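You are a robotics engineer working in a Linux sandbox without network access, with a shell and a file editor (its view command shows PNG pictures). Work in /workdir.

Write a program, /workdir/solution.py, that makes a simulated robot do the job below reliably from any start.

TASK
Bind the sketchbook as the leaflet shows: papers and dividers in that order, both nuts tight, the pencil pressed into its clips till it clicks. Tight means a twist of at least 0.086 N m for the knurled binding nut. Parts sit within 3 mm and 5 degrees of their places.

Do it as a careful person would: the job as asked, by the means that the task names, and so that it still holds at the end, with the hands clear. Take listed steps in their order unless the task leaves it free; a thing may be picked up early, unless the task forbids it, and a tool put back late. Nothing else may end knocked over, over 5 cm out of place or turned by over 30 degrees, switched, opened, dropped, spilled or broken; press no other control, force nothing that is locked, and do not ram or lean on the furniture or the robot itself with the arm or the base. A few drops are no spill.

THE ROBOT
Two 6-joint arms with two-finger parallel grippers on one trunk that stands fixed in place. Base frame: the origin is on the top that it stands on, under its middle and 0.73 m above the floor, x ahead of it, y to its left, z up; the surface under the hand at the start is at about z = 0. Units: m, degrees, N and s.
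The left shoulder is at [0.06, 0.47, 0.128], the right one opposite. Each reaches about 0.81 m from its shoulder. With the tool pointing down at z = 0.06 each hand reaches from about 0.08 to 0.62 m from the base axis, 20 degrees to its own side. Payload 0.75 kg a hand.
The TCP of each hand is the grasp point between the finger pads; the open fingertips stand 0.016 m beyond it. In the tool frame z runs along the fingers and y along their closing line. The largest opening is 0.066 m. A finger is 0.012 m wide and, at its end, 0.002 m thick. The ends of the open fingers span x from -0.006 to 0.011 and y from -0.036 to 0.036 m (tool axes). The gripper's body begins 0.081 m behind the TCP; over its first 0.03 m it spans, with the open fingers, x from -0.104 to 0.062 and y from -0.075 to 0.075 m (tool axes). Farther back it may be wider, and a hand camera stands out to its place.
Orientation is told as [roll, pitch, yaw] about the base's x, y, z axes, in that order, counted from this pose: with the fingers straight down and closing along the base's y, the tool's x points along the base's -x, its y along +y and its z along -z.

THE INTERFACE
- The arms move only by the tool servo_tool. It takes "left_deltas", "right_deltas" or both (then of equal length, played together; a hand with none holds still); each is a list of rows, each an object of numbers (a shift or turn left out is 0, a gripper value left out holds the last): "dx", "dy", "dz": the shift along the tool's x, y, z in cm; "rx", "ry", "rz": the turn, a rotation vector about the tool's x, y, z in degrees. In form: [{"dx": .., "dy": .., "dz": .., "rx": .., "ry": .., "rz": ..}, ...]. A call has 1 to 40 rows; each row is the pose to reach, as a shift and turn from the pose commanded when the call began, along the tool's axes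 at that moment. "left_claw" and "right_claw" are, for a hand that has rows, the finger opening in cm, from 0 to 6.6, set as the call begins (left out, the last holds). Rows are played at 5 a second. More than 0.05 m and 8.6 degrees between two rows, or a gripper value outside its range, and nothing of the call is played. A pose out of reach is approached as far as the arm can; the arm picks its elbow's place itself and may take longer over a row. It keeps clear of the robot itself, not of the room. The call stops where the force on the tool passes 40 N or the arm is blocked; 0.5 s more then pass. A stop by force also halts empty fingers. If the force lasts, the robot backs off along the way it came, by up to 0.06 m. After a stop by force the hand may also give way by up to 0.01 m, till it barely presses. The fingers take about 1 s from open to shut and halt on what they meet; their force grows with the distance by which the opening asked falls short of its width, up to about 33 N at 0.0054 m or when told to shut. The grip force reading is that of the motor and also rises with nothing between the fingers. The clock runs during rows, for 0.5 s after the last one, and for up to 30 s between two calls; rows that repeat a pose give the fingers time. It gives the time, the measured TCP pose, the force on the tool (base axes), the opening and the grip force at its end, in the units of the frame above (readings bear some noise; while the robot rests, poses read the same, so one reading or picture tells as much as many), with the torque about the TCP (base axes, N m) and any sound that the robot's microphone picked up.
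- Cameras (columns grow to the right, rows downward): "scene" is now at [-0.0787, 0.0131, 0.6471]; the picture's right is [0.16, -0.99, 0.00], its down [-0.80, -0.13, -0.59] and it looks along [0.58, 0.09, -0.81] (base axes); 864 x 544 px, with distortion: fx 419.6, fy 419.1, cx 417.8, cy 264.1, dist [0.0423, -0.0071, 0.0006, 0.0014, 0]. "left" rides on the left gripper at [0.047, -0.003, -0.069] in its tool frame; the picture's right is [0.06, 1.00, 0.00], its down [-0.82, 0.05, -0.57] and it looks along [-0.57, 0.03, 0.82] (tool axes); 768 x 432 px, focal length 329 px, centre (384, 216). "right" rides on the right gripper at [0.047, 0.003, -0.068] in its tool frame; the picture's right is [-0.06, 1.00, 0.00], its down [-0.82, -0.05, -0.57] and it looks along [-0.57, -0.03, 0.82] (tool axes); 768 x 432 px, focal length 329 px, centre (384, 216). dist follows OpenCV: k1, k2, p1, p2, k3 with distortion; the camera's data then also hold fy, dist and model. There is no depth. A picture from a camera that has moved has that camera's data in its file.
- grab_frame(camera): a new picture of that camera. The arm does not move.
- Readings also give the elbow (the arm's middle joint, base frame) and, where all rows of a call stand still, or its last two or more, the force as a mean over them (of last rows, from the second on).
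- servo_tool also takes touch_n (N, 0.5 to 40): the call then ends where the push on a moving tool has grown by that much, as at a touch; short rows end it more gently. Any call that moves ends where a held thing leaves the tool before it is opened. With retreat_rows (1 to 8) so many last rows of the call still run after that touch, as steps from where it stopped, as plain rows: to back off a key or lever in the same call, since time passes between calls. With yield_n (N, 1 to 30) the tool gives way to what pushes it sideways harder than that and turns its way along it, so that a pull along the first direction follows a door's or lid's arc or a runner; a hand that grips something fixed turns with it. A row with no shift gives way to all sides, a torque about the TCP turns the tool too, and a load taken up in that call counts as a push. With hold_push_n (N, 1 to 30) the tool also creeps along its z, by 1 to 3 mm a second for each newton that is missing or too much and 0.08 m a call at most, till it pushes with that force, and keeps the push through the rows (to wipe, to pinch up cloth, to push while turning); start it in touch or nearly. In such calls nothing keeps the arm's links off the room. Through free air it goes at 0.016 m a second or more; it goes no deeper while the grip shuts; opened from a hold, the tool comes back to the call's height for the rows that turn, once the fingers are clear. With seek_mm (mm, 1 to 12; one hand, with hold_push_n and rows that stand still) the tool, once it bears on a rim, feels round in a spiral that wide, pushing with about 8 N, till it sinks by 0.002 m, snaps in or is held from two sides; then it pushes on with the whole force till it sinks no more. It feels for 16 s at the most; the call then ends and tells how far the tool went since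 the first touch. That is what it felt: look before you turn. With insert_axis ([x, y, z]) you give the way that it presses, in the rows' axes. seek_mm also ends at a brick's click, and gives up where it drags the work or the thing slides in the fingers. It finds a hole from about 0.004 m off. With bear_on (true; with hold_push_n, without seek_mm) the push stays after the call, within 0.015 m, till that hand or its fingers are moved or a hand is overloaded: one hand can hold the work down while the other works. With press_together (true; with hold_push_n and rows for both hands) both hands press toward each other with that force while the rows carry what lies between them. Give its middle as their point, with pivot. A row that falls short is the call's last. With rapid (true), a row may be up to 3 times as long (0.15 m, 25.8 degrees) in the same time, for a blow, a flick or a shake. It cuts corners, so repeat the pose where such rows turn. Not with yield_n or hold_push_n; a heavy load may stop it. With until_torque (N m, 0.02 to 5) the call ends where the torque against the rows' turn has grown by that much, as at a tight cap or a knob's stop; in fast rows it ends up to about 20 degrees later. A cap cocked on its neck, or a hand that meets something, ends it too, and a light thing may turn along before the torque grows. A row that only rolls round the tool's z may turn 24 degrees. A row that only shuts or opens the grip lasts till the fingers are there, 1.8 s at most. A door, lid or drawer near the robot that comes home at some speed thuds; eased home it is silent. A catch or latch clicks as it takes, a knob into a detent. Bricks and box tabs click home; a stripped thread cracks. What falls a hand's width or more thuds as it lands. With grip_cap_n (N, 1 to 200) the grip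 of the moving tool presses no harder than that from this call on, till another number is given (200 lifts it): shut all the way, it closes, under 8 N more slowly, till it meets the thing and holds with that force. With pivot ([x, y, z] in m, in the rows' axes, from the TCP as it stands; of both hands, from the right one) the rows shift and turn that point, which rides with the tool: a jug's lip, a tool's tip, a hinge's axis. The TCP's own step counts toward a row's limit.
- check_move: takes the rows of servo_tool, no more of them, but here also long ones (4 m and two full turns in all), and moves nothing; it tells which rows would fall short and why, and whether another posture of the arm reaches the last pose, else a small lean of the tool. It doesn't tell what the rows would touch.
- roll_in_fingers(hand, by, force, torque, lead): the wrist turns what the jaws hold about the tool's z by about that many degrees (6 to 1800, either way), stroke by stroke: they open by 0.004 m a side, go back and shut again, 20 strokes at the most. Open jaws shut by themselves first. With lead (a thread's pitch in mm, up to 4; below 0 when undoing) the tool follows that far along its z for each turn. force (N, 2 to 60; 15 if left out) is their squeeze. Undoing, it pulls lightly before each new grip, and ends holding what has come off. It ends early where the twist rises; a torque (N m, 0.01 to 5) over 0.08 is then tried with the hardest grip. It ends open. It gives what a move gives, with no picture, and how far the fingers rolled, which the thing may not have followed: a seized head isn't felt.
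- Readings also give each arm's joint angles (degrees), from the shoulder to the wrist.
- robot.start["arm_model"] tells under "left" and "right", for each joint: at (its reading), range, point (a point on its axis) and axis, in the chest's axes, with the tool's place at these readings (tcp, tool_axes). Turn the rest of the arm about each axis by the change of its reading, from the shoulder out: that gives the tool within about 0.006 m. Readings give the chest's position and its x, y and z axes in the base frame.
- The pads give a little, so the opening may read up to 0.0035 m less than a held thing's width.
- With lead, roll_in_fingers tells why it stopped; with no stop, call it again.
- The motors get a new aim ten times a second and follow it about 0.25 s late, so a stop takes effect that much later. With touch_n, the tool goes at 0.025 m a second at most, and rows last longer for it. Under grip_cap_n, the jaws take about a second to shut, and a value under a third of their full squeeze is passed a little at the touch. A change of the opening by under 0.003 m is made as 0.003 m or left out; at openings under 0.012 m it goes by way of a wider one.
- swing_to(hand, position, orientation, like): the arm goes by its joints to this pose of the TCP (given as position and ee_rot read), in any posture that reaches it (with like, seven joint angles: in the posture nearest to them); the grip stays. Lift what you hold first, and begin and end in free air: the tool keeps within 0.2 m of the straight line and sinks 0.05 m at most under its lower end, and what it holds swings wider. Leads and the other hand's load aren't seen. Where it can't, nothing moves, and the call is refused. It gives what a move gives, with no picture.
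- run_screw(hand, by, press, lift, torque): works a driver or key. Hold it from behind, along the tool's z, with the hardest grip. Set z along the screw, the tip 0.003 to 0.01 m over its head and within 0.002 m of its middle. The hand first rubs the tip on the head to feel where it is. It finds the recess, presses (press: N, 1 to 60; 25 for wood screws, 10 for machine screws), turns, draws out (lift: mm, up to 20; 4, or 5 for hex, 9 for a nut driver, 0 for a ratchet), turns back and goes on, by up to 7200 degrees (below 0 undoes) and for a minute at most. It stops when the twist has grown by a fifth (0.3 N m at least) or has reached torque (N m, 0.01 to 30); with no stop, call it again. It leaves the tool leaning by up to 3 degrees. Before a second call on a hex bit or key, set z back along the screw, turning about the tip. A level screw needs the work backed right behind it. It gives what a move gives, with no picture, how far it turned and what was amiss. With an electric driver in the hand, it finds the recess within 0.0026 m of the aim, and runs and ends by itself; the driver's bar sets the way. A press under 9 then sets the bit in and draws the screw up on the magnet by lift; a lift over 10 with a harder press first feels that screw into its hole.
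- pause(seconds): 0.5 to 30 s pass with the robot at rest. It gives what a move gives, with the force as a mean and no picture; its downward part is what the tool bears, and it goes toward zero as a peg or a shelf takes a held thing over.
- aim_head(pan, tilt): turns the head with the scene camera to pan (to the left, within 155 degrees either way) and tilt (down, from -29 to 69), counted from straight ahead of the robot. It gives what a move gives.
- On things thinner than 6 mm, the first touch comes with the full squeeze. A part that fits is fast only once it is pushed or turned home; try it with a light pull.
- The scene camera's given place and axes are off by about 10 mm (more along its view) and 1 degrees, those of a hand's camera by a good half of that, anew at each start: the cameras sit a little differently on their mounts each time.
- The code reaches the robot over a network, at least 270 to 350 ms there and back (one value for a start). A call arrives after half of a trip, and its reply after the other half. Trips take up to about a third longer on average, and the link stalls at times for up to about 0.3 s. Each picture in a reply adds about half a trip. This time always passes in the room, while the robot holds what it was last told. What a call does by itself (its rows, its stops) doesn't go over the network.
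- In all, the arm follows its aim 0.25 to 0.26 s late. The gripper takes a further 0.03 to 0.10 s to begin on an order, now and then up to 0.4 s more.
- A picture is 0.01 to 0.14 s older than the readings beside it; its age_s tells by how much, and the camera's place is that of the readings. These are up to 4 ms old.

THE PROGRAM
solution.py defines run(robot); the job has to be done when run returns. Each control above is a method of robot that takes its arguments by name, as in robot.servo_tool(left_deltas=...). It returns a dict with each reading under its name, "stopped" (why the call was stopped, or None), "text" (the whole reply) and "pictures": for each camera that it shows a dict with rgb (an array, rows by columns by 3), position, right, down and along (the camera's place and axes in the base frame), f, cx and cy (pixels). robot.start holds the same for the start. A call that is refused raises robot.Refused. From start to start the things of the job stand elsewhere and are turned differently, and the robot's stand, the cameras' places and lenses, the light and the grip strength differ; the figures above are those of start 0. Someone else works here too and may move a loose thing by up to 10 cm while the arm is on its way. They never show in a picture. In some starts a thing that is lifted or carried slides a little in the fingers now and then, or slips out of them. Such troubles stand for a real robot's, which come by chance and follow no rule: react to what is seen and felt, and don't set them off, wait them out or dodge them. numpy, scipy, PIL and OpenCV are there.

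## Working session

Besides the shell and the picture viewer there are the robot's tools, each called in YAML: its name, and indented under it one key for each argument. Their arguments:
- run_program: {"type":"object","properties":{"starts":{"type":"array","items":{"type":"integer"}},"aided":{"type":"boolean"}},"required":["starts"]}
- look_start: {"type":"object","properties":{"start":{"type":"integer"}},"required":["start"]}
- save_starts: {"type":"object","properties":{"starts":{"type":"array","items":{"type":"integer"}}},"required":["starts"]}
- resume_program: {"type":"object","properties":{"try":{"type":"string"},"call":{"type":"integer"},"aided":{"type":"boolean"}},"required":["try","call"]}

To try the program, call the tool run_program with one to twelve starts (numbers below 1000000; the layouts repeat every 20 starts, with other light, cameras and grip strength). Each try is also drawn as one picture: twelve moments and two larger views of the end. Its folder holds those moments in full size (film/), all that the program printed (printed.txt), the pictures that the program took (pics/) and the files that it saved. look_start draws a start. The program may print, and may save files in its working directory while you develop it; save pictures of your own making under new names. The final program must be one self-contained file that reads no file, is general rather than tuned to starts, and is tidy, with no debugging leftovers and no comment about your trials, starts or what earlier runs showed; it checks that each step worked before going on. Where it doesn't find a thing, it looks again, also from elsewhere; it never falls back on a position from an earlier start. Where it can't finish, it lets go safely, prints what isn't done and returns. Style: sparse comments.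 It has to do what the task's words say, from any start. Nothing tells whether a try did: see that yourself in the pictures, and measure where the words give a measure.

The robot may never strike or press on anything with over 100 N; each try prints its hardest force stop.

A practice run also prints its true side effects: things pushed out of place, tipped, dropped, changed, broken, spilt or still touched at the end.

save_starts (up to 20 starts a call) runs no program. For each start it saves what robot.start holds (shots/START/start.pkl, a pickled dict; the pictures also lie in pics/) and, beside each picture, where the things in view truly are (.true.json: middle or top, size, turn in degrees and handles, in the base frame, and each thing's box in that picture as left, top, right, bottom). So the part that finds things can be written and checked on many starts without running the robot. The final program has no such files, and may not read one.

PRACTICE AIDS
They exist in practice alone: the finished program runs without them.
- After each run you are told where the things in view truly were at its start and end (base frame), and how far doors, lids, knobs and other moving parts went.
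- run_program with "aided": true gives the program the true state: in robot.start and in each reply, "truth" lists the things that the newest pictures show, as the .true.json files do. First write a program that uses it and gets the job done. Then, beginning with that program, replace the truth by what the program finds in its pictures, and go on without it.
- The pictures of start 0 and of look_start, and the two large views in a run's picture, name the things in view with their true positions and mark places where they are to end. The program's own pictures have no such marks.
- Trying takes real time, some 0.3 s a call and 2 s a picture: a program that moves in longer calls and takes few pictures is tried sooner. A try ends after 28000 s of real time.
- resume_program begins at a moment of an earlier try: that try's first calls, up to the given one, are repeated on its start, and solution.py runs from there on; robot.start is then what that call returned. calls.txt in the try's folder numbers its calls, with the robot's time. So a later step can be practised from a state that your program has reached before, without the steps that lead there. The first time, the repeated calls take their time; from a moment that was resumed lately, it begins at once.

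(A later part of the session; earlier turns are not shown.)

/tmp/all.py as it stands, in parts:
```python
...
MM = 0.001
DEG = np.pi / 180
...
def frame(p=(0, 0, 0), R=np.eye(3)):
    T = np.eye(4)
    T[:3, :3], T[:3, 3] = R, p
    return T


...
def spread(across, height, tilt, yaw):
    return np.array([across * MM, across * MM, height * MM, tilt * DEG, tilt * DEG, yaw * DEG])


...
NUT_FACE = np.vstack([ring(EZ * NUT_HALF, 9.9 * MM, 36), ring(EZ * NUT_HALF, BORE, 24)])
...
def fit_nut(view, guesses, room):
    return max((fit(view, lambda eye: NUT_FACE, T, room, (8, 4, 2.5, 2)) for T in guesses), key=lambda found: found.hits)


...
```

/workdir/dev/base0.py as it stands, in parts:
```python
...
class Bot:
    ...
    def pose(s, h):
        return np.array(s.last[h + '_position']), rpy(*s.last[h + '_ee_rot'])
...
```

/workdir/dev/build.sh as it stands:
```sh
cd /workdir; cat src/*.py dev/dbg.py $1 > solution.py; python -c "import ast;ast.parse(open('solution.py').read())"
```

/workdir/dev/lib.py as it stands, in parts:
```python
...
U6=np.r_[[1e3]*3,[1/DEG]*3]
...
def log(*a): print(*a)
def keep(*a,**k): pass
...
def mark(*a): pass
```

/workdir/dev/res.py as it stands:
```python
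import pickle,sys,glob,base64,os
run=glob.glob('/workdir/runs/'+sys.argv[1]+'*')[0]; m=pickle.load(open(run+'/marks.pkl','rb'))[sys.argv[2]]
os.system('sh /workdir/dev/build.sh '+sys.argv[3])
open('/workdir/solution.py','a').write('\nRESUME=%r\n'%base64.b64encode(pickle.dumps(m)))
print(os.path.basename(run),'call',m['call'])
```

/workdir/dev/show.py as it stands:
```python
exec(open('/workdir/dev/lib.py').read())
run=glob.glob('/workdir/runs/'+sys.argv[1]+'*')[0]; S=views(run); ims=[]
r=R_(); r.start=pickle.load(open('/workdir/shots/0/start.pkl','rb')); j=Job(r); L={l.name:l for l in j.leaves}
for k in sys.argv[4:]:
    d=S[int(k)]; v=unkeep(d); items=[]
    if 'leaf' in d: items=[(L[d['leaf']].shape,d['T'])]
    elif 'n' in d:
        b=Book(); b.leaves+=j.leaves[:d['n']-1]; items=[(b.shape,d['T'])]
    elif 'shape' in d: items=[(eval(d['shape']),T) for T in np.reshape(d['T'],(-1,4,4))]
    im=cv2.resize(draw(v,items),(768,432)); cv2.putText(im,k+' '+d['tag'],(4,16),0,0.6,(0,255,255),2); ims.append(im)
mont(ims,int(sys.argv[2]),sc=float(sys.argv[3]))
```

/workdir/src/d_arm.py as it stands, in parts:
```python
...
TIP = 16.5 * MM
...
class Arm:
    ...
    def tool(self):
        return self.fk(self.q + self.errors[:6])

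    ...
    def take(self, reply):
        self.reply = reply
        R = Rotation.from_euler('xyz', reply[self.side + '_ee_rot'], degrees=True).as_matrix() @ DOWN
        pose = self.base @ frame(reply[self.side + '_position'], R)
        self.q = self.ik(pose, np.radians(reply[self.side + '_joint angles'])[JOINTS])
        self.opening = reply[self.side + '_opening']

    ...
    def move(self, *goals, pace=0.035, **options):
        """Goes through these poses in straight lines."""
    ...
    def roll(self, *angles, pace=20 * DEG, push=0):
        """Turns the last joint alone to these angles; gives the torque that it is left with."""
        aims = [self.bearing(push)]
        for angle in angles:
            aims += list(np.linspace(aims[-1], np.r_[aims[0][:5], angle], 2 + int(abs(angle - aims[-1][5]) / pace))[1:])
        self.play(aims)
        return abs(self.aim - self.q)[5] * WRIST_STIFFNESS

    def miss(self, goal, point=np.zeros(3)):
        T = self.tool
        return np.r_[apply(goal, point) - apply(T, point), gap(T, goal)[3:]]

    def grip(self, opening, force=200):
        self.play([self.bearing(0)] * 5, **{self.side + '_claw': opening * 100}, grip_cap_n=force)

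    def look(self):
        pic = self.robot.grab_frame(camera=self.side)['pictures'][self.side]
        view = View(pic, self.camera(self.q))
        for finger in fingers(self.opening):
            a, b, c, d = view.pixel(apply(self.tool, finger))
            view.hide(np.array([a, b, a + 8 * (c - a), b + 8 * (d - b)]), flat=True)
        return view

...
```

resume_program:
  try: "014_start2"
  call: 300

```text
start 2: the program crashed; ended at 881 s after 190 calls; force stops 0; side effects: none; picture: runs/024_start2/film.png
truly, at the start (base frame, m): back cover middle [0.319, -0.018, 0.025], turned -166.0 degrees; white paper block middle [0.344, 0.305, 0.03], turned -90.0 degrees; red divider card middle [0.32, -0.248, 0.027], turned -95.0 degrees; brown paper block middle [0.431, 0.305, 0.03], turned -90.0 degrees; yellow divider card middle [0.233, -0.24, 0.027], turned -95.0 degrees; black paper block middle [0.257, 0.305, 0.03], turned -90.0 degrees; front cover middle [0.407, -0.256, 0.033], turned -95.0 degrees; walnut spine strip middle [0.332, -0.124, 0.028], turned -5.0 degrees; knurled binding nut middle [0.245, 0.18, 0.025], turned -90.0 degrees; knurled binding nut middle [0.3, 0.18, 0.025], turned -90.0 degrees; orange pocket pencil middle [0.405, 0.18, 0.029], turned 0.0 degrees; cover parts board middle [0.328, -0.22, 0.016], turned -95.0 degrees; paper parts board middle [0.35, 0.275, 0.016], turned -90.0 degrees; leaflet middle [0.618, -0.011, 0.133], turned -90.0 degrees
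truly, at the end (base frame, m): back cover middle [0.234, 0.04, 0.025], turned -96.0 degrees; white paper block middle [0.234, 0.04, 0.008], turned -96.0 degrees; red divider card middle [0.234, 0.036, 0.013], turned -96.0 degrees; brown paper block middle [0.235, 0.039, 0.018], turned -96.0 degrees; yellow divider card middle [0.234, 0.035, 0.023], turned -95.0 degrees; black paper block middle [0.235, 0.04, 0.028], turned -96.0 degrees; front cover middle [0.235, 0.04, 0.038], turned -96.0 degrees; walnut spine strip middle [0.254, 0.038, 0.038], turned 84.0 degrees; knurled binding nut middle [0.259, 0.092, 0.046], turned 76.0 degrees; orange pocket pencil middle [0.405, 0.18, 0.029], turned 0.0 degrees; cover parts board middle [0.328, -0.22, 0.016], turned -95.0 degrees; paper parts board middle [0.35, 0.275, 0.016], turned -90.0 degrees; leaflet middle [0.618, -0.011, 0.133], turned -90.0 degrees
Traceback (most recent call last):
  File "solution.py", line 1203, in run
    job=CLOCK[0]=load(m['state'],robot,{}); resumed(job)
                                            ~~~~~~~^^^^^
  File "solution.py", line 1225, in resumed
    self.tighten(a,post); mark(self,'tight%d'%(post[0]>0))
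    ~~~~~~~~~~~~^^^^^^^^
  File "solution.py", line 1103, in tighten
    twist = arm.roll(end, pace=12 * DEG)
  File "solution.py", line 724, in roll
    self.play(aims)
    ~~~~~~~~~^^^^^^
  File "solution.py", line 1164, in play
    try: return _play(self,aims,**k)
                ~~~~~^^^^^^^^^^^^^^^
  File "solution.py", line 643, in play
    raise Trouble(f'the {self.side} arm was stopped: {self.reply["stopped"]}')
<run_path>.Trouble: the left arm was stopped: stopped in row 11 (left hand): the held thing left the tool; the commanded pose is now the measured one
```

```bash
cd /workdir; cat $(ls -d runs/* | tail -1)/log.txt | grep -v "MARK s" | cut -c1-160 | head -80
```

```text
 523 #0 nut 0.64 [256.0 190.0 26.5] 0.00
 526 #0 fit 0.98 [257.0 189.7 26.1]
 542 #1 at [-0.68 0.23 -0.34 -0.16 -0.05 0.18]
 554 #1   nut held 0.98 [0.64 0.16 10.9] 0.57
 554 #2   posts [0.97 0.58] 0.87 [-0.40 2.29 0.30 -0.37 0.30 -0.01]
 572 #3   lined True [0.34 0.23 2.86]
 574 #3   sunk [-0.51 -0.66 -0.75]
 578 #3   nut held 0.98 [0.64 0.20 10.9] 0.35
 578 #4   down [-1.27 -0.34 -0.52]
 582 #4   nut held 0.98 [0.59 0.14 10.9] 0.95
 582 #5   posts [0.98 0.52] 0.85 [-0.35 -1.05 0.55 -0.33 0.32 0.01]
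 590 #6   lined True [0.95 0.22 4.24]
 592 #6   sunk [0.33 -0.32 -0.99]
 596 #6   nut held 0.98 [0.54 0.20 11.0] 1.10
 596 #7   down [0.28 -0.46 -1.54]
 600 #7   nut held 0.98 [0.57 0.07 10.9] 1.72
 600 #8   posts [0.97 0.59] 0.92 [-1.08 -0.17 -0.12 -0.24 0.91 0.45]
 619 #9   lined False [2.43 1.10 8.86]
 622 #9   sunk [0.30 0.18 -2.34]
 626 #9   nut held 0.98 [0.55 0.20 11.0] 0.48
 626 #10   down [-0.02 0.08 -2.92]
 632 #10 MARK on0 call 373
 641 #10 book 0.48 0.89 [2.33 -2.20 1.56 -0.51 -3.17 0.03] [0.19 0.19 -0.44 1.39 -0.16 2.65]
 655 #11   steady [-0.72 0.01 -0.24 0.12 -0.09 0.35] [63.3 16.0 113.6 28.8 26.9 126.3]
 669 #12   nut on 0.82 [260.0 97.7 56.0]
 669 #13   ends 171.00 50.96
 682 #14   nut on 0.98 [259.9 99.7 52.8]
 687 #15     twist 0 0.10 0.12 0.02 19.20 [-0.45 1.07 -2.54] []
 697 #15     twist 1 0.08 0.12 -0.01 19.60 [0.86 -0.42 0.91] []
 706 #15     twist 2 0.10 0.02 0.04 19.60 [1.47 -0.24 0.56] []
 712 #15   nut on 0.95 [259.0 98.0 52.1]
 718 #16     twist 3 0.07 0.11 0.06 19.20 [-0.86 0.09 -0.53] []
 727 #16     twist 4 0.13 0.03 0.07 19.60 [0.43 0.40 -0.70] []
 737 #16     twist 5 0.13 0.10 0.07 19.60 [0.51 -0.59 0.21] []
 743 #16   nut on 0.63 [259.2 96.1 54.9]
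 748 #17     twist 6 0.04 0.11 -0.03 19.60 [-0.29 0.14 -1.47] []
 759 #17     twist 7 0.06 0.09 -0.03 19.60 [0.58 -0.80 1.11] []
 770 #17     twist 8 0.12 0.11 0.04 20.00 [0.65 -0.24 -0.65] []
 775 #17   nut on 0.55 [261.7 95.5 54.2]
 780 #18     twist 9 0.08 0.08 0.09 19.60 [0.44 1.40 -0.46] []
 791 #18     twist 10 0.13 0.07 0.06 19.60 [0.69 -2.09 0.87] []
 802 #18     twist 11 0.13 0.04 0.08 19.60 [0.08 -0.94 -0.58] []
 806 #18   nut on 0.50 [263.7 96.0 53.5]
 811 #19     twist 12 0.15 0.11 0.09 19.60 [0.45 -0.00 -1.38] []
 821 #19     twist 13 0.09 0.14 0.07 19.60 [0.77 -0.13 0.66] []
 830 #19     twist 14 0.11 0.16 0.14 20.00 [1.17 -0.16 0.00] []
 836 #19   nut on 0.98 [258.0 98.0 48.8]
 841 #20     twist 15 0.04 0.09 -0.03 19.60 [-0.41 -0.10 -0.51] []
 850 #20     twist 16 0.14 0.08 -0.03 19.20 [0.46 -0.41 -1.38] []
 861 #20     twist 17 0.09 0.08 0.09 20.00 [0.67 0.40 -0.16] []
 866 #20   nut on 0.43 [262.6 94.6 54.8]
 872 #21     twist 18 0.21 0.11 0.24 19.60 [-0.15 -1.05 1.44] []
 881 #21 STOP stopped in row 11 (left hand): the held thing left the tool; the commanded pose is now the measured one
Traceback (most recent call last):
  File "solution.py", line 1203, in run
    job=CLOCK[0]=load(m['state'],robot,{}); resumed(job)
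                                            ~~~~~~~^^^^^
  File "solution.py", line 1225, in resumed
    self.tighten(a,post); mark(self,'tight%d'%(post[0]>0))
    ~~~~~~~~~~~~^^^^^^^^
  File "solution.py", line 1103, in tighten
    twist = arm.roll(end, pace=12 * DEG)
  File "solution.py", line 724, in roll
    self.play(aims)
    ~~~~~~~~~^^^^^^
  File "solution.py", line 1164, in play
    try: return _play(self,aims,**k)
                ~~~~~^^^^^^^^^^^^^^^
  File "solution.py", line 643, in play
    raise Trouble(f'the {self.side} arm was stopped: {self.reply["stopped"]}')
<run_path>.Trouble: the left arm was stopped: stopped in row 11 (left hand): the held thing left the tool; the commanded pose is now the measured one
```

```bash
cd /workdir && cat > dev/x5.py <<'E'
def resumed(self):
    a=self.left; b=self.right; book=self.book; robot=self.robot
    a.take(robot.start); b.take(robot.start)
    b.grip(0,20); log('holder',b.opening*1e3)
    nut=np.array([0.2585,0.098,0.0485])
    for s in range(3):
        a.roll(171*DEG)
        v=a.look(); f=fit_nut(v,[frame(nut+np.array([x,y,0])*MM) for x in (-4,-2,0,2,4) for y in (-4,-2,0,2,4)],spread(3,0.7,0.5,0.01)); nut=f.pose[:3,3]; log('nut',f.share,nut*1e3); keep('n',v,T=f.pose,shape='lambda e:NUT_FACE')
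        goal=frame([*nut[:2],0.0445+TIP],a.tool[:3,:3]); a.move(goal,pace=0.005); a.grip(0)
        o=[]
        for k in range(12):
            t=a.roll(a.aim[5]-8*DEG,pace=4*DEG); o.append((t,a.reply['left_torque'][2],a.opening*1e3))
            x=[l for l in a.reply['text'].split('\n') if not l.startswith(('left','right','time','chest','head'))]
            if x: log(x)
        for c in np.array(o).T: log('  ',c)
        log(a.miss(goal)*U6); keep('end',a.look())
        a.grip(34*MM); mark(self,'t%d'%s)
E
python dev/res.py 024_start2 s17 dev/x5.py; python dev/show.py 024_start2 3 0.55 10 12 13 16 19 20
```

```text
024_start2 call 481
```

View /workdir/v/a.png

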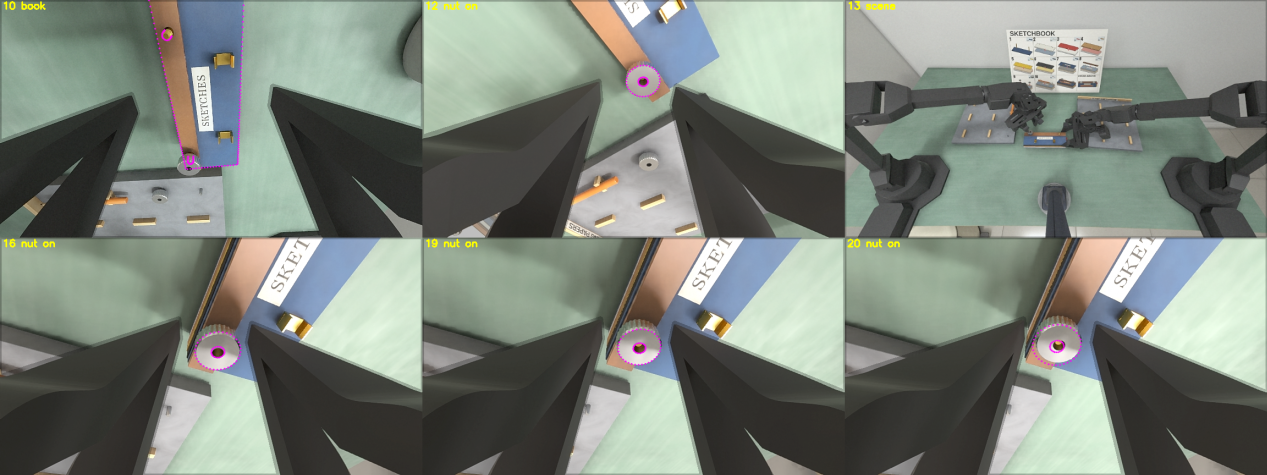

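```bash
cd /workdir; ls; wc -l src/*.py dev/*.py; cat dev/x5.py; cat src/g_nuts.py
```

```text
dev
pics
runs
shots
solution.py
src
start0
v
    78 src/a_geom.py
   247 src/b_view.py
   115 src/c_parts.py
    77 src/c_small.py
   273 src/d_arm.py
   215 src/e_job.py
   108 src/g_nuts.py
    27 src/z_main.py
    13 dev/a1.py
    22 dev/a2.py
    10 dev/a3.py
    82 dev/arm1.py
    38 dev/base0.py
    21 dev/col.py
    68 dev/dbg.py
    39 dev/e1.py
    44 dev/e2.py
    36 dev/e3.py
    45 dev/e4.py
    21 dev/e5.py
    16 dev/e6.py
    87 dev/fing.py
    22 dev/k1.py
    15 dev/k2.py
     6 dev/k3.py
    33 dev/kin0.py
    45 dev/lib.py
     9 dev/mont.py
     5 dev/res.py
    11 dev/show.py
    39 dev/t1.py
     7 dev/t10.py
     7 dev/t11.py
    20 dev/t12.py
     8 dev/t13.py
     7 dev/t14.py
    17 dev/t15.py
    14 dev/t16.py
    28 dev/t2.py
    31 dev/t3.py
    35 dev/t4.py
    21 dev/t5.py
    38 dev/t6.py
     6 dev/t7.py
    12 dev/t8.py
    14 dev/t9.py
     7 dev/tr.py
    82 dev/x1.py
    34 dev/x2.py
    18 dev/x3.py
    26 dev/x4.py
    17 dev/x5.py
  2316 total
def resumed(self):
    a=self.left; b=self.right; book=self.book; robot=self.robot
    a.take(robot.start); b.take(robot.start)
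    b.grip(0,20); log('holder',b.opening*1e3)
    nut=np.array([0.2585,0.098,0.0485])
    for s in range(3):
        a.roll(171*DEG)
        v=a.look(); f=fit_nut(v,[frame(nut+np.array([x,y,0])*MM) for x in (-4,-2,0,2,4) for y in (-4,-2,0,2,4)],spread(3,0.7,0.5,0.01)); nut=f.pose[:3,3]; log('nut',f.share,nut*1e3); keep('n',v,T=f.pose,shape='lambda e:NUT_FACE')
        goal=frame([*nut[:2],0.0445+TIP],a.tool[:3,:3]); a.move(goal,pace=0.005); a.grip(0)
        o=[]
        for k in range(12):
            t=a.roll(a.aim[5]-8*DEG,pace=4*DEG); o.append((t,a.reply['left_torque'][2],a.opening*1e3))
            x=[l for l in a.reply['text'].split('\n') if not l.startswith(('left','right','time','chest','head'))]
            if x: log(x)
        for c in np.array(o).T: log('  ',c)
        log(a.miss(goal)*U6); keep('end',a.look())
        a.grip(34*MM); mark(self,'t%d'%s)

    def see_held_nut(self, arm, held):
        view = arm.look()
        guesses = [arm.tool @ nudged(held, np.r_[0, 0, 0, EY * lean * DEG]) for lean in (0, -20, 20)]
        found = fit_nut(view, guesses, spread(2, 0.7, 8, 0.01))
        log('  nut held', found.share, (inv(arm.tool) @ found.pose)[:3, 3] * 1e3, tilt_of(found.pose) / DEG)  #D
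        keep('nut held', view, T=found.pose, shape='lambda e: NUT_FACE')  #D
        view.hide(apply(found.pose, NUT_EDGES[:, :3]))
        return view, inv(arm.tool) @ found.pose

    def start_nut(self, arm, held, post):
        """Slides the nut over the plain end of a post, down to the thread."""
        book = self.book

        def over(z, aside=0):
            hand = hand_down([0, 0, 0], yaw_of(book.pose))
            return shifted(hand, apply(book.pose, post + [aside, 0, POST_TOP + z]) - apply(hand @ held, -EZ * NUT_FOOT))
        self.travel(arm, over(10 * MM, 10 * MM), 0.09)
        for attempt in range(6):
            arm.move(over(8 * MM, 10 * MM), pace=0.01)
            view, held = self.see_held_nut(arm, held)
            scores, guess = book.find_posts(view, book.pose)
            found = book.fit_posts(view, guess, spread(10, 0.7, 0.4, 4))
            log('  posts', scores, found.share, gap(book.pose, found.pose) * U6)  #D
            keep('posts', view, T=found.pose, n=len(book.leaves))  #D
            top = post + EZ * POST_TOP
            book.pose = shifted(level(found.pose, 0), apply(found.pose, top) - apply(level(found.pose, 0), top))
            foot = apply(held, -EZ * NUT_FOOT)
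            arm.move(over(6 * MM), pace=0.01)
            ok = arm.line_up(over(0), foot, 0.3 * MM, (2.5 * MM, 8 * MM))
            log('  lined', ok, (apply(inv(book.pose) @ arm.tool, foot) - top) * 1e3)  #D
            arm.sink(apply(over(-4 * MM), foot)[2], foot)
            log('  sunk', (apply(inv(book.pose) @ arm.tool, foot) - top) * 1e3)  #D
            if apply(arm.tool, foot)[2] > apply(book.pose, top)[2] - 3 * MM:
                arm.roll(arm.q[5] - 30 * DEG, arm.q[5] + 30 * DEG, arm.q[5], pace=10 * DEG, push=6)
            view, held = self.see_held_nut(arm, held)
            miss = apply(inv(book.pose) @ arm.tool @ held, -EZ * NUT_FOOT) - top
            log('  down', miss * 1e3)  #D
            if miss[2] < -2 * MM and norm(miss[:2]) < 3 * MM:
                arm.grip(34 * MM)
                arm.move(raised(arm.tool, 0.1), pace=0.015)
                arm.grip(OPEN)
                book.pose = level(book.pose, 0)
                return
            arm.move(shifted(arm.tool, EZ * 10 * MM), pace=0.01)
        raise Trouble('the nut does not go onto its post')

    def steady(self, arm):
        """Puts the fingers loosely round the arm's own end of the book, leaning away from the other hand."""
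        flip = arm is self.right
        self.travel(arm, grasp(self.book.pose, flip, -0.03, -0.09))
        self.see_book(arm)
        end = self.book.pose @ flat([0, 0, 0], np.pi * (not flip)) @ frame([66 * MM, 0, 22 * MM], rot(EY * 30 * DEG))
        goal = end @ hand_down([0, 0, TIP], 0)
        arm.move(shifted(goal, EZ * 0.07))
        arm.move(shifted(goal, EZ * 0.03), goal, pace=0.012)
        log('  steady', arm.miss(goal) * U6, arm.q / DEG)  #D
        keep('steady', arm.look())  #D
        arm.grip(WIDTH + 6 * MM)

    def see_nut_on(self, arm, near):
        view = arm.look()
        guesses = [frame(near + np.array([x, y, 0]) * MM) for x in (-3, 0, 3) for y in (-3, 0, 3)]
        found = fit_nut(view, guesses, spread(3, 1.5, 0.5, 0.01))
        log('  nut on', found.share, found.pose[:3, 3] * 1e3)  #D
        keep('nut on', view, T=found.pose, shape='lambda e: NUT_FACE')  #D
        return found.pose[:3, 3]

    def tighten(self, arm, post):
        """Runs a nut down in strokes of the wrist while the other hand keeps the book from turning along."""
        book, other = self.book, self.arms[arm is self.left]
        self.steady(other)
        shift = book.pose[:3, 3]
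        nut = apply(book.pose, post + EZ * (book.height + 4.5 * MM + NUT_FOOT))
        above = hand_down(nut + EZ * 0.045, yaw_of(book.pose) + np.pi * (arm is self.right))
        # The gripper's long side has to stay turned away from the other hand.
        far = arm.solve(above)[5] + np.pi
        ends = [min(far + 100 * DEG, arm.limits[5, 1] - 4 * DEG), far - 100 * DEG]
        start, end = ends if arm.axes[5] @ arm.home[:3, 2] < 0 else ends[::-1]
        q = arm.solve(above)
        q[5] = np.mean(ends)
        above = arm.fk(q + arm.errors[:6])
        arm.grip(36 * MM)
        arm.move(shifted(above, EY * arm.sign * 0.08))
        arm.move(above)
        nut = self.see_nut_on(arm, nut)
        log('  ends', start / DEG, end / DEG)  #D
        keep('scene', View(*(lambda pic: (pic, given_pose(pic)))(self.robot.grab_frame(camera='scene')['pictures']['scene'])))  #D
        tips = np.r_[nut[:2], book.height + 5 * MM + TIP]
        arm.land(frame(tips, above[:3, :3]))
        for stroke in range(30):
            free = arm.roll(start)
            goal = frame(tips, arm.tool[:3, :3])
            if norm(arm.miss(goal)[:3]) > 1.5 * MM:
                arm.move(goal, pace=0.005)
            if stroke % 3 == 0: self.see_nut_on(arm, nut)  #D
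            arm.grip(0)
            twist = arm.roll(end, pace=12 * DEG)
            log('    twist', stroke, twist, free, arm.reply[arm.side + '_torque'][2], arm.opening * 1e3, arm.miss(goal)[:3] * 1e3, [l for l in arm.reply['text'].split('\n') if not l.startswith(('left', 'right', 'time', 'chest', 'head'))])  #D
            arm.grip(34 * MM)
            mark(self, 's%d' % stroke)  #D
            if twist > TIGHT:
                break
        self.see_nut_on(arm, nut)
        arm.move(raised(arm.tool, 0.1), pace=0.015)
        arm.move(shifted(arm.tool, EY * arm.sign * 0.12))
        other.grip(OPEN)
        other.move(shifted(other.tool, EZ * 0.07), pace=0.015)
```

```bash
cd /workdir; cat src/a_geom.py src/d_arm.py
```

```text
"""Binds the sketchbook: stacks the leaves on the posts, tightens both nuts, clips the pencil in."""
import cv2
import numpy as np
from scipy.ndimage import gaussian_filter1d
from scipy.spatial.transform import Rotation

MM = 0.001
DEG = np.pi / 180
EX, EY, EZ = np.eye(3)
DOWN = np.diag([-1.0, 1.0, -1.0])


class Trouble(Exception):
    pass


def rot(vec):
    return cv2.Rodrigues(np.asarray(vec, float).reshape(3, 1))[0]


def rotvec(R):
    return Rotation.from_matrix(R).as_rotvec()


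def frame(p=(0, 0, 0), R=np.eye(3)):
    T = np.eye(4)
    T[:3, :3], T[:3, 3] = R, p
    return T


def flat(p, yaw):
    return frame(p, rot(EZ * yaw))


def inv(T):
    return frame(-T[:3, :3].T @ T[:3, 3], T[:3, :3].T)


def apply(T, pts):
    return np.asarray(pts, float) @ T[:3, :3].T + T[:3, 3]


def shifted(T, d):
    return frame(T[:3, 3] + d, T[:3, :3])


def gap(A, B):
    """Shift and turn, in the parent's axes, that take frame A to frame B."""
    return np.r_[B[:3, 3] - A[:3, 3], rotvec(B[:3, :3] @ A[:3, :3].T)]


def nudged(T, d):
    return frame(T[:3, 3] + d[:3], rot(d[3:]) @ T[:3, :3])


def yaw_of(T):
    return np.arctan2(T[1, 0], T[0, 0])


def tilt_of(T):
    return np.arccos(np.clip(T[2, 2], -1, 1))


def wrap(a):
    return (a + np.pi) % (2 * np.pi) - np.pi


def unit(v):
    return v / np.maximum(np.linalg.norm(v, axis=-1, keepdims=True), 1e-12)


def norm(v):
    return float(np.linalg.norm(v))


def hand_down(p, yaw):
    return frame(p, rot(EZ * yaw) @ DOWN)



JOINTS = [0, 1, 3, 4, 5, 6]
OPEN = 66 * MM
TIP = 16.5 * MM
ARM_STIFFNESS, WRIST_STIFFNESS = np.array([200, 205, 360]), 10
# One finger in the tool frame, with y counted from its pad: both corners of its tip and a point up each edge.
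FINGER = np.array([[8.6, 0.4, 17.4], [-1.2, -0.1, 16.0], [15.6, 18.1, -20.0], [-18.3, 4.7, -30.0]]) * MM


def fingers(opening):
    return [(FINGER + [0, opening / 2, 0]) * [1, side, 1] for side in (1, -1)]


def finger_edges(opening):
    rows = []
    for side, (a, b, c, d) in zip((1, -1), fingers(opening)):
        rows += [line(a, b, EZ, 1.5 * MM), line(a, c, EY * side, 1.5 * MM), line(b, d, -EY * side, 2 * MM)]
    return np.vstack(rows)


class Arm:
    """One arm with its camera. It learns the errors of its joints and makes up for their friction."""

    def __init__(self, robot, side):
        self.robot, self.side, self.sign = robot, side, 1 if side == 'left' else -1
        model, chest = robot.start['arm_model'][side], np.array(robot.start['chest position'])
        self.zero = np.radians(model['at'])[JOINTS]
        self.limits = np.radians(model['range'])[JOINTS]
        self.points = np.array(model['point'])[JOINTS] + chest
        self.axes = unit(np.array(model['axis'])[JOINTS])
        self.home = frame(model['tcp'] + chest, Rotation.from_matrix(np.transpose(model['tool_axes'])).as_matrix())
        self.mount = inv(self.home) @ given_pose(robot.start['pictures'][side])
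        self.mount[:3, 3] = np.array([46.8, -2.9 * self.sign, -69]) * MM
        # Six joint offsets, the camera's shift and turn on its mount, and x, y and yaw of a landmark.
        self.errors = np.zeros(15)
        self.doubt = np.diag(np.r_[np.array([1, 0.6, 1, 2.5, 2.5, 2.5]) * DEG, [5 * MM] * 3, [0.6 * DEG] * 3, 0, 0, 0] ** 2)
        self.trim = np.zeros((2, 6))
        self.aim, self.adrift = None, True
        self.base = np.eye(4)
        self.take(robot.start)

    def chain(self, q):
        T, axes, points = self.base, [], []
        for axis, point, angle in zip(self.axes, self.points, q - self.zero):
            axes.append(T[:3, :3] @ axis)
            points.append(apply(T, point))
            R = rot(axis * angle)
            T = T @ frame(point - R @ point, R)
        return T @ self.home, np.array(axes), np.array(points)

    def fk(self, q):
        return self.chain(q)[0]

    def ik(self, goal, q):
        for _ in range(40):
            T, axes, points = self.chain(q)
            J = np.vstack([np.cross(axes, T[:3, 3] - points).T, axes.T])
            change = np.linalg.solve(J.T @ J + 1e-6 * np.eye(6), J.T @ gap(T, goal))
            q = q + change * min(1, 0.3 / max(np.abs(change).max(), 1e-9))
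            if np.abs(change).max() < 1e-5:
                break
        return q

    @property
    def tool(self):
        return self.fk(self.q + self.errors[:6])

    def camera(self, q):
        return self.fk(q + self.errors[:6]) @ self.mount @ frame(self.errors[6:9], rot(self.errors[9:12]))

    def solve(self, goal):
        """The joint readings at which the tool is truly at goal, or None."""
        q = self.q + self.errors[:6]
        here, there = (np.arctan2(*(T[:3, 3] - self.points[0])[1::-1]) for T in (self.tool, goal))
        q[0] += wrap(there - here) * self.axes[0, 2]
        q[5] += yaw_of(inv(self.fk(q)) @ goal) * np.sign(self.axes[5] @ self.home[:3, 2])
        q = self.ik(goal, q)
        missed = norm(gap(self.fk(q), goal))
        q = q - self.errors[:6]
        q[5] = wrap(q[5])
        inside = np.all((q > self.limits[:, 0] + 2 * DEG) & (q < self.limits[:, 1] - 2 * DEG))
        return q if inside and missed < 1e-3 else None

    def take(self, reply):
        self.reply = reply
        R = Rotation.from_euler('xyz', reply[self.side + '_ee_rot'], degrees=True).as_matrix() @ DOWN
        pose = self.base @ frame(reply[self.side + '_position'], R)
        self.q = self.ik(pose, np.radians(reply[self.side + '_joint angles'])[JOINTS])
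        self.opening = reply[self.side + '_opening']

    def slack(self, q):
        """How far each joint's aim must lead it to move it down or up."""
        points = self.chain(q)[2]
        out = norm((points[4] - points[0])[:2])
        return np.array([[-0.15, -0.1 - 4.9 * out, -0.7, -0.15, -0.2, -0.2],
                         [0.15, 0.3 - 1.1 * out, 0.0, 0.15, 0.2, 0.2]]) * DEG + self.trim

    def swing(self, q):
        """Goes by the joints, after which the commanded pose is known exactly."""
        aim = q + self.slack(q)[0] * [0, 1, 1, 0, 0, 0]
        T = inv(self.base) @ self.fk(aim)
        angles = Rotation.from_matrix(T[:3, :3] @ DOWN).as_euler('xyz', degrees=True)
        self.take(self.robot.swing_to(hand=self.side, position=T[:3, 3].tolist(), orientation=angles.tolist(),
                                      like=np.degrees(np.insert(aim, 2, 0)).tolist()))
        self.aim, self.adrift = aim, False

    def send(self, steps, **options):
        rows = [dict(zip(('dx', 'dy', 'dz', 'rx', 'ry', 'rz'), np.r_[D[:3, 3] * 100, rotvec(D[:3, :3]) / DEG].tolist()))
                for D in steps]
        self.take(self.robot.servo_tool(**{self.side + '_deltas': rows}, **options))

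    def play(self, aims, **options):
        path = [self.aim]
        for aim in aims:
            d, turn = gap(self.fk(path[-1]), self.fk(aim)), aim - path[-1]
            n = max(norm(d[:3]) / (45 * MM), norm(d[3:]) / (8 * DEG)) if turn[:5].any() else abs(turn[5]) / (20 * DEG)
            path += list(np.linspace(path[-1], aim, int(n) + 2)[1:])
        for i in range(1, len(path), 40):
            base = inv(self.fk(self.aim))
            self.send([base @ self.fk(aim) for aim in path[i:i + 40]], **options)
            self.aim = path[i:i + 40][-1]
            if self.reply['stopped']:
                self.aim, self.adrift = self.q, True
                log('STOP', self.reply['stopped'])  #D
                raise Trouble(f'the {self.side} arm was stopped: {self.reply["stopped"]}')

    def move(self, *goals, pace=0.035, **options):
        """Goes through these poses in straight lines."""
        q, lead, aims = self.q, self.aim - self.q, []
        for goal in goals:
            end = self.solve(goal)
            if end is None:
                raise Trouble(f'the {self.side} arm cannot reach {np.round(goal[:3, 3], 2)}')
            start, origin = q, self.fk(q + self.errors[:6])[:3, 3]
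            n = 1 + int(1.4 * max(norm(goal[:3, 3] - origin) / pace, np.abs(end - start).max() / (8 * DEG)))
            for s in np.sin(np.arange(1, n + 1) / n * np.pi / 2) ** 2:
                seed = start + s * (end - start) + self.errors[:6]
                pose = frame(origin + s * (goal[:3, 3] - origin), self.fk(seed)[:3, :3])
                last, q = q, self.ik(pose, seed) - self.errors[:6]
                lead = np.clip(lead + 25 * (q - last), *self.slack(q))
                aims.append(q + lead)
        self.play(aims + aims[-1:] * 3, **options)
        edges, late = self.slack(q), q - self.q
        for side in (0, 1):
            sliding = (lead == edges[side]) & (np.abs(q - start) > DEG) & (np.abs(late) < 0.6 * DEG)
            self.trim[side] += 0.3 * late * sliding

    def steps(self, goal, point):
        """Joint changes that take a point of the tool to its place in goal, and how the first three move it.

        The wrist moves in jerks, so it is left alone where it is nearly right.
        """
        q = self.q + self.errors[:6]
        T, axes, points = self.chain(q)
        change = self.ik(goal, q) - q
        change[3:] *= np.abs(change[3:]) > np.array([0.6, 0.7, 0.25]) * DEG
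        J = np.cross(axes, apply(T, point) - points).T
        change[:3] = np.linalg.solve(J[:, :3], apply(goal, point) - apply(T, point) - J[:, 3:] @ change[3:])
        return change, J[:, :3]

    def nudge(self, change, rows=2):
        """Pushes the joints that are to move past their friction, and leaves the others where it holds them best."""
        lead, (low, high) = self.aim - self.q, self.slack(self.q)
        push = np.where(change > 0, np.clip(lead, high - 0.05 * DEG, high + 0.3 * DEG),
                        np.clip(lead, low - 0.3 * DEG, low + 0.05 * DEG))
        lead = np.where(change == 0, (low + high) / 2, push)
        self.play([self.q + lead + change * min(1, (k + 1) / max(1, rows - 2)) for k in range(rows)])

    def line_up(self, goal, point=np.zeros(3), tolerance=0.4 * MM, hover=(3.5 * MM, 10 * MM), tries=14):
        """Holds a point above its place in goal, so that lowering the shoulder alone takes it there."""
        for _ in range(tries):
            change, J = self.steps(goal, point)
            above = -change[1] * J[2, 1]
            change[:3] *= np.abs(change[:3]) * np.linalg.norm(J[:2], axis=0) > tolerance
            change[1] = 0 if hover[0] < above < hover[1] else (np.mean(hover) - above) / J[2, 1]
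            if not change.any():
                return True
            self.nudge(change)
        return False

    def sink(self, z, point=np.zeros(3)):
        """Lowers a point of the tool to this height by the shoulder alone."""
        rate = self.steps(self.tool, point)[1][2, 1]
        self.nudge(np.eye(6)[1] * (z - apply(self.tool, point)[2]) / rate, 7)

    def land(self, goal, point=np.zeros(3), tolerance=0.8 * MM, short=MM):
        """Comes straight down to goal from just above it."""
        self.move(shifted(goal, EZ * 6 * MM), pace=0.01)
        self.line_up(goal, point, tolerance, tries=8)
        z = apply(goal, point)[2]
        for _ in range(3):
            if apply(self.tool, point)[2] > z + short:
                self.sink(z, point)

    def bearing(self, push):
        """The aim at which the joints stay and the tool presses down with this force."""
        T, axes, points = self.chain(self.q)
        torques = np.cross(axes, T[:3, 3] - points) @ (-EZ * push)
        return self.q + self.slack(self.q).mean(0) + np.r_[torques[:3] / ARM_STIFFNESS, 0, 0, 0]

    def roll(self, *angles, pace=20 * DEG, push=0):
        """Turns the last joint alone to these angles; gives the torque that it is left with."""
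        aims = [self.bearing(push)]
        for angle in angles:
            aims += list(np.linspace(aims[-1], np.r_[aims[0][:5], angle], 2 + int(abs(angle - aims[-1][5]) / pace))[1:])
        self.play(aims)
        return abs(self.aim - self.q)[5] * WRIST_STIFFNESS

    def miss(self, goal, point=np.zeros(3)):
        T = self.tool
        return np.r_[apply(goal, point) - apply(T, point), gap(T, goal)[3:]]

    def grip(self, opening, force=200):
        self.play([self.bearing(0)] * 5, **{self.side + '_claw': opening * 100}, grip_cap_n=force)

    def look(self):
        pic = self.robot.grab_frame(camera=self.side)['pictures'][self.side]
        view = View(pic, self.camera(self.q))
        for finger in fingers(self.opening):
            a, b, c, d = view.pixel(apply(self.tool, finger))
            view.hide(np.array([a, b, a + 8 * (c - a), b + 8 * (d - b)]), flat=True)
        return view

    def update(self, H, miss, noise, gate=np.inf):
        S = H @ self.doubt @ H.T + noise
        if miss @ np.linalg.solve(S, miss) > gate:
            return False
        gain = self.doubt @ H.T @ np.linalg.inv(S)
        self.errors = self.errors + gain @ miss
        self.doubt = self.doubt - gain @ S @ gain.T
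        return True

    def find_fingers(self):
        """Learns where the camera sits on the hand from the outline of the open fingers."""
        pic = self.robot.grab_frame(camera=self.side)['pictures'][self.side]
        view, rows = View(pic, self.mount), finger_edges(OPEN)
        light = cv2.GaussianBlur(view.tone[..., 2], (0, 0), 1.7)
        uv = view.pixel(rows[:, :3])
        normal = unit(view.pixel(rows[:, :3] + 1e-4 * rows[:, 3:6]) - uv)[:, ::-1] * [1, -1]
        normal *= np.sign((normal * (view.pixel(rows[:, :3] + 1e-4 * rows[:, 6:]) - uv)).sum(1))[:, None]
        shifts = np.mgrid[-16:17, -16:17, -20:21:4].reshape(3, -1).T * MM @ self.mount[:3, :3].T
        uv = view.pixel(rows[:, :3] + shifts[:, None])
        contrast = np.clip(sample(light, uv + 4 * normal) - sample(light, uv - 4 * normal), -0.5, 0.5)
        best = shifts[np.argmax(contrast @ (1 + 2 * rows[:, 8]))]
        rows[:, 2] -= TIP
        found = fit(view, lambda eye: rows, frame(best + EZ * TIP), spread(6, 6, 1, 1), (6, 3, 2.5))
        H = np.hstack([np.zeros((6, 6)), camera_effect(view.pose, found.pose), np.zeros((6, 3))])
        noise = np.linalg.inv(found.info + np.eye(6)) + np.diag(spread(0.3, 0.3, 2, 2) ** 2)
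        return found.share > 0.6 and self.update(H, gap(found.pose, frame(EZ * TIP)), noise)

    def learn(self, view, found, height, same):
        """Learns from a thing that lies level at a known height; same if it is the one last seen, unmoved."""
        self.doubt[:6, :6] += np.eye(6) * (0.05 * DEG) ** 2
        if not same:
            self.errors[12:] = [*found.pose[:2, 3], yaw_of(found.pose)]
            self.doubt[12:], self.doubt[:, 12:] = 0, 0
            self.doubt[12:, 12:] = np.diag([0.03, 0.03, 0.2]) ** 2
        _, axes, points = self.chain(self.q + self.errors[:6])
        joints = np.vstack([np.cross(axes, found.pose[:3, 3] - points).T, axes.T])
        H = np.hstack([joints, camera_effect(view.pose, found.pose), -np.eye(6)[:, [0, 1, 5]]])
        noise = np.linalg.inv(found.info + np.eye(6)) + np.diag(spread(0.3, 0.5, 0.3, 0.15) ** 2)
        if not self.update(H, gap(found.pose, flat([*self.errors[12:14], height], self.errors[14])), noise, 40):
            return same and self.learn(view, found, height, False)
        found.pose = self.camera(self.q) @ inv(view.pose) @ found.pose
        view.pose = self.camera(self.q)
        return True


def camera_effect(camera, thing):
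    """How a shift and a turn of the camera move the pose at which it sees a thing."""
    R = camera[:3, :3]
    return np.block([[R, np.cross(R.T, thing[:3, 3] - camera[:3, 3]).T], [np.zeros((3, 3)), R]])
```

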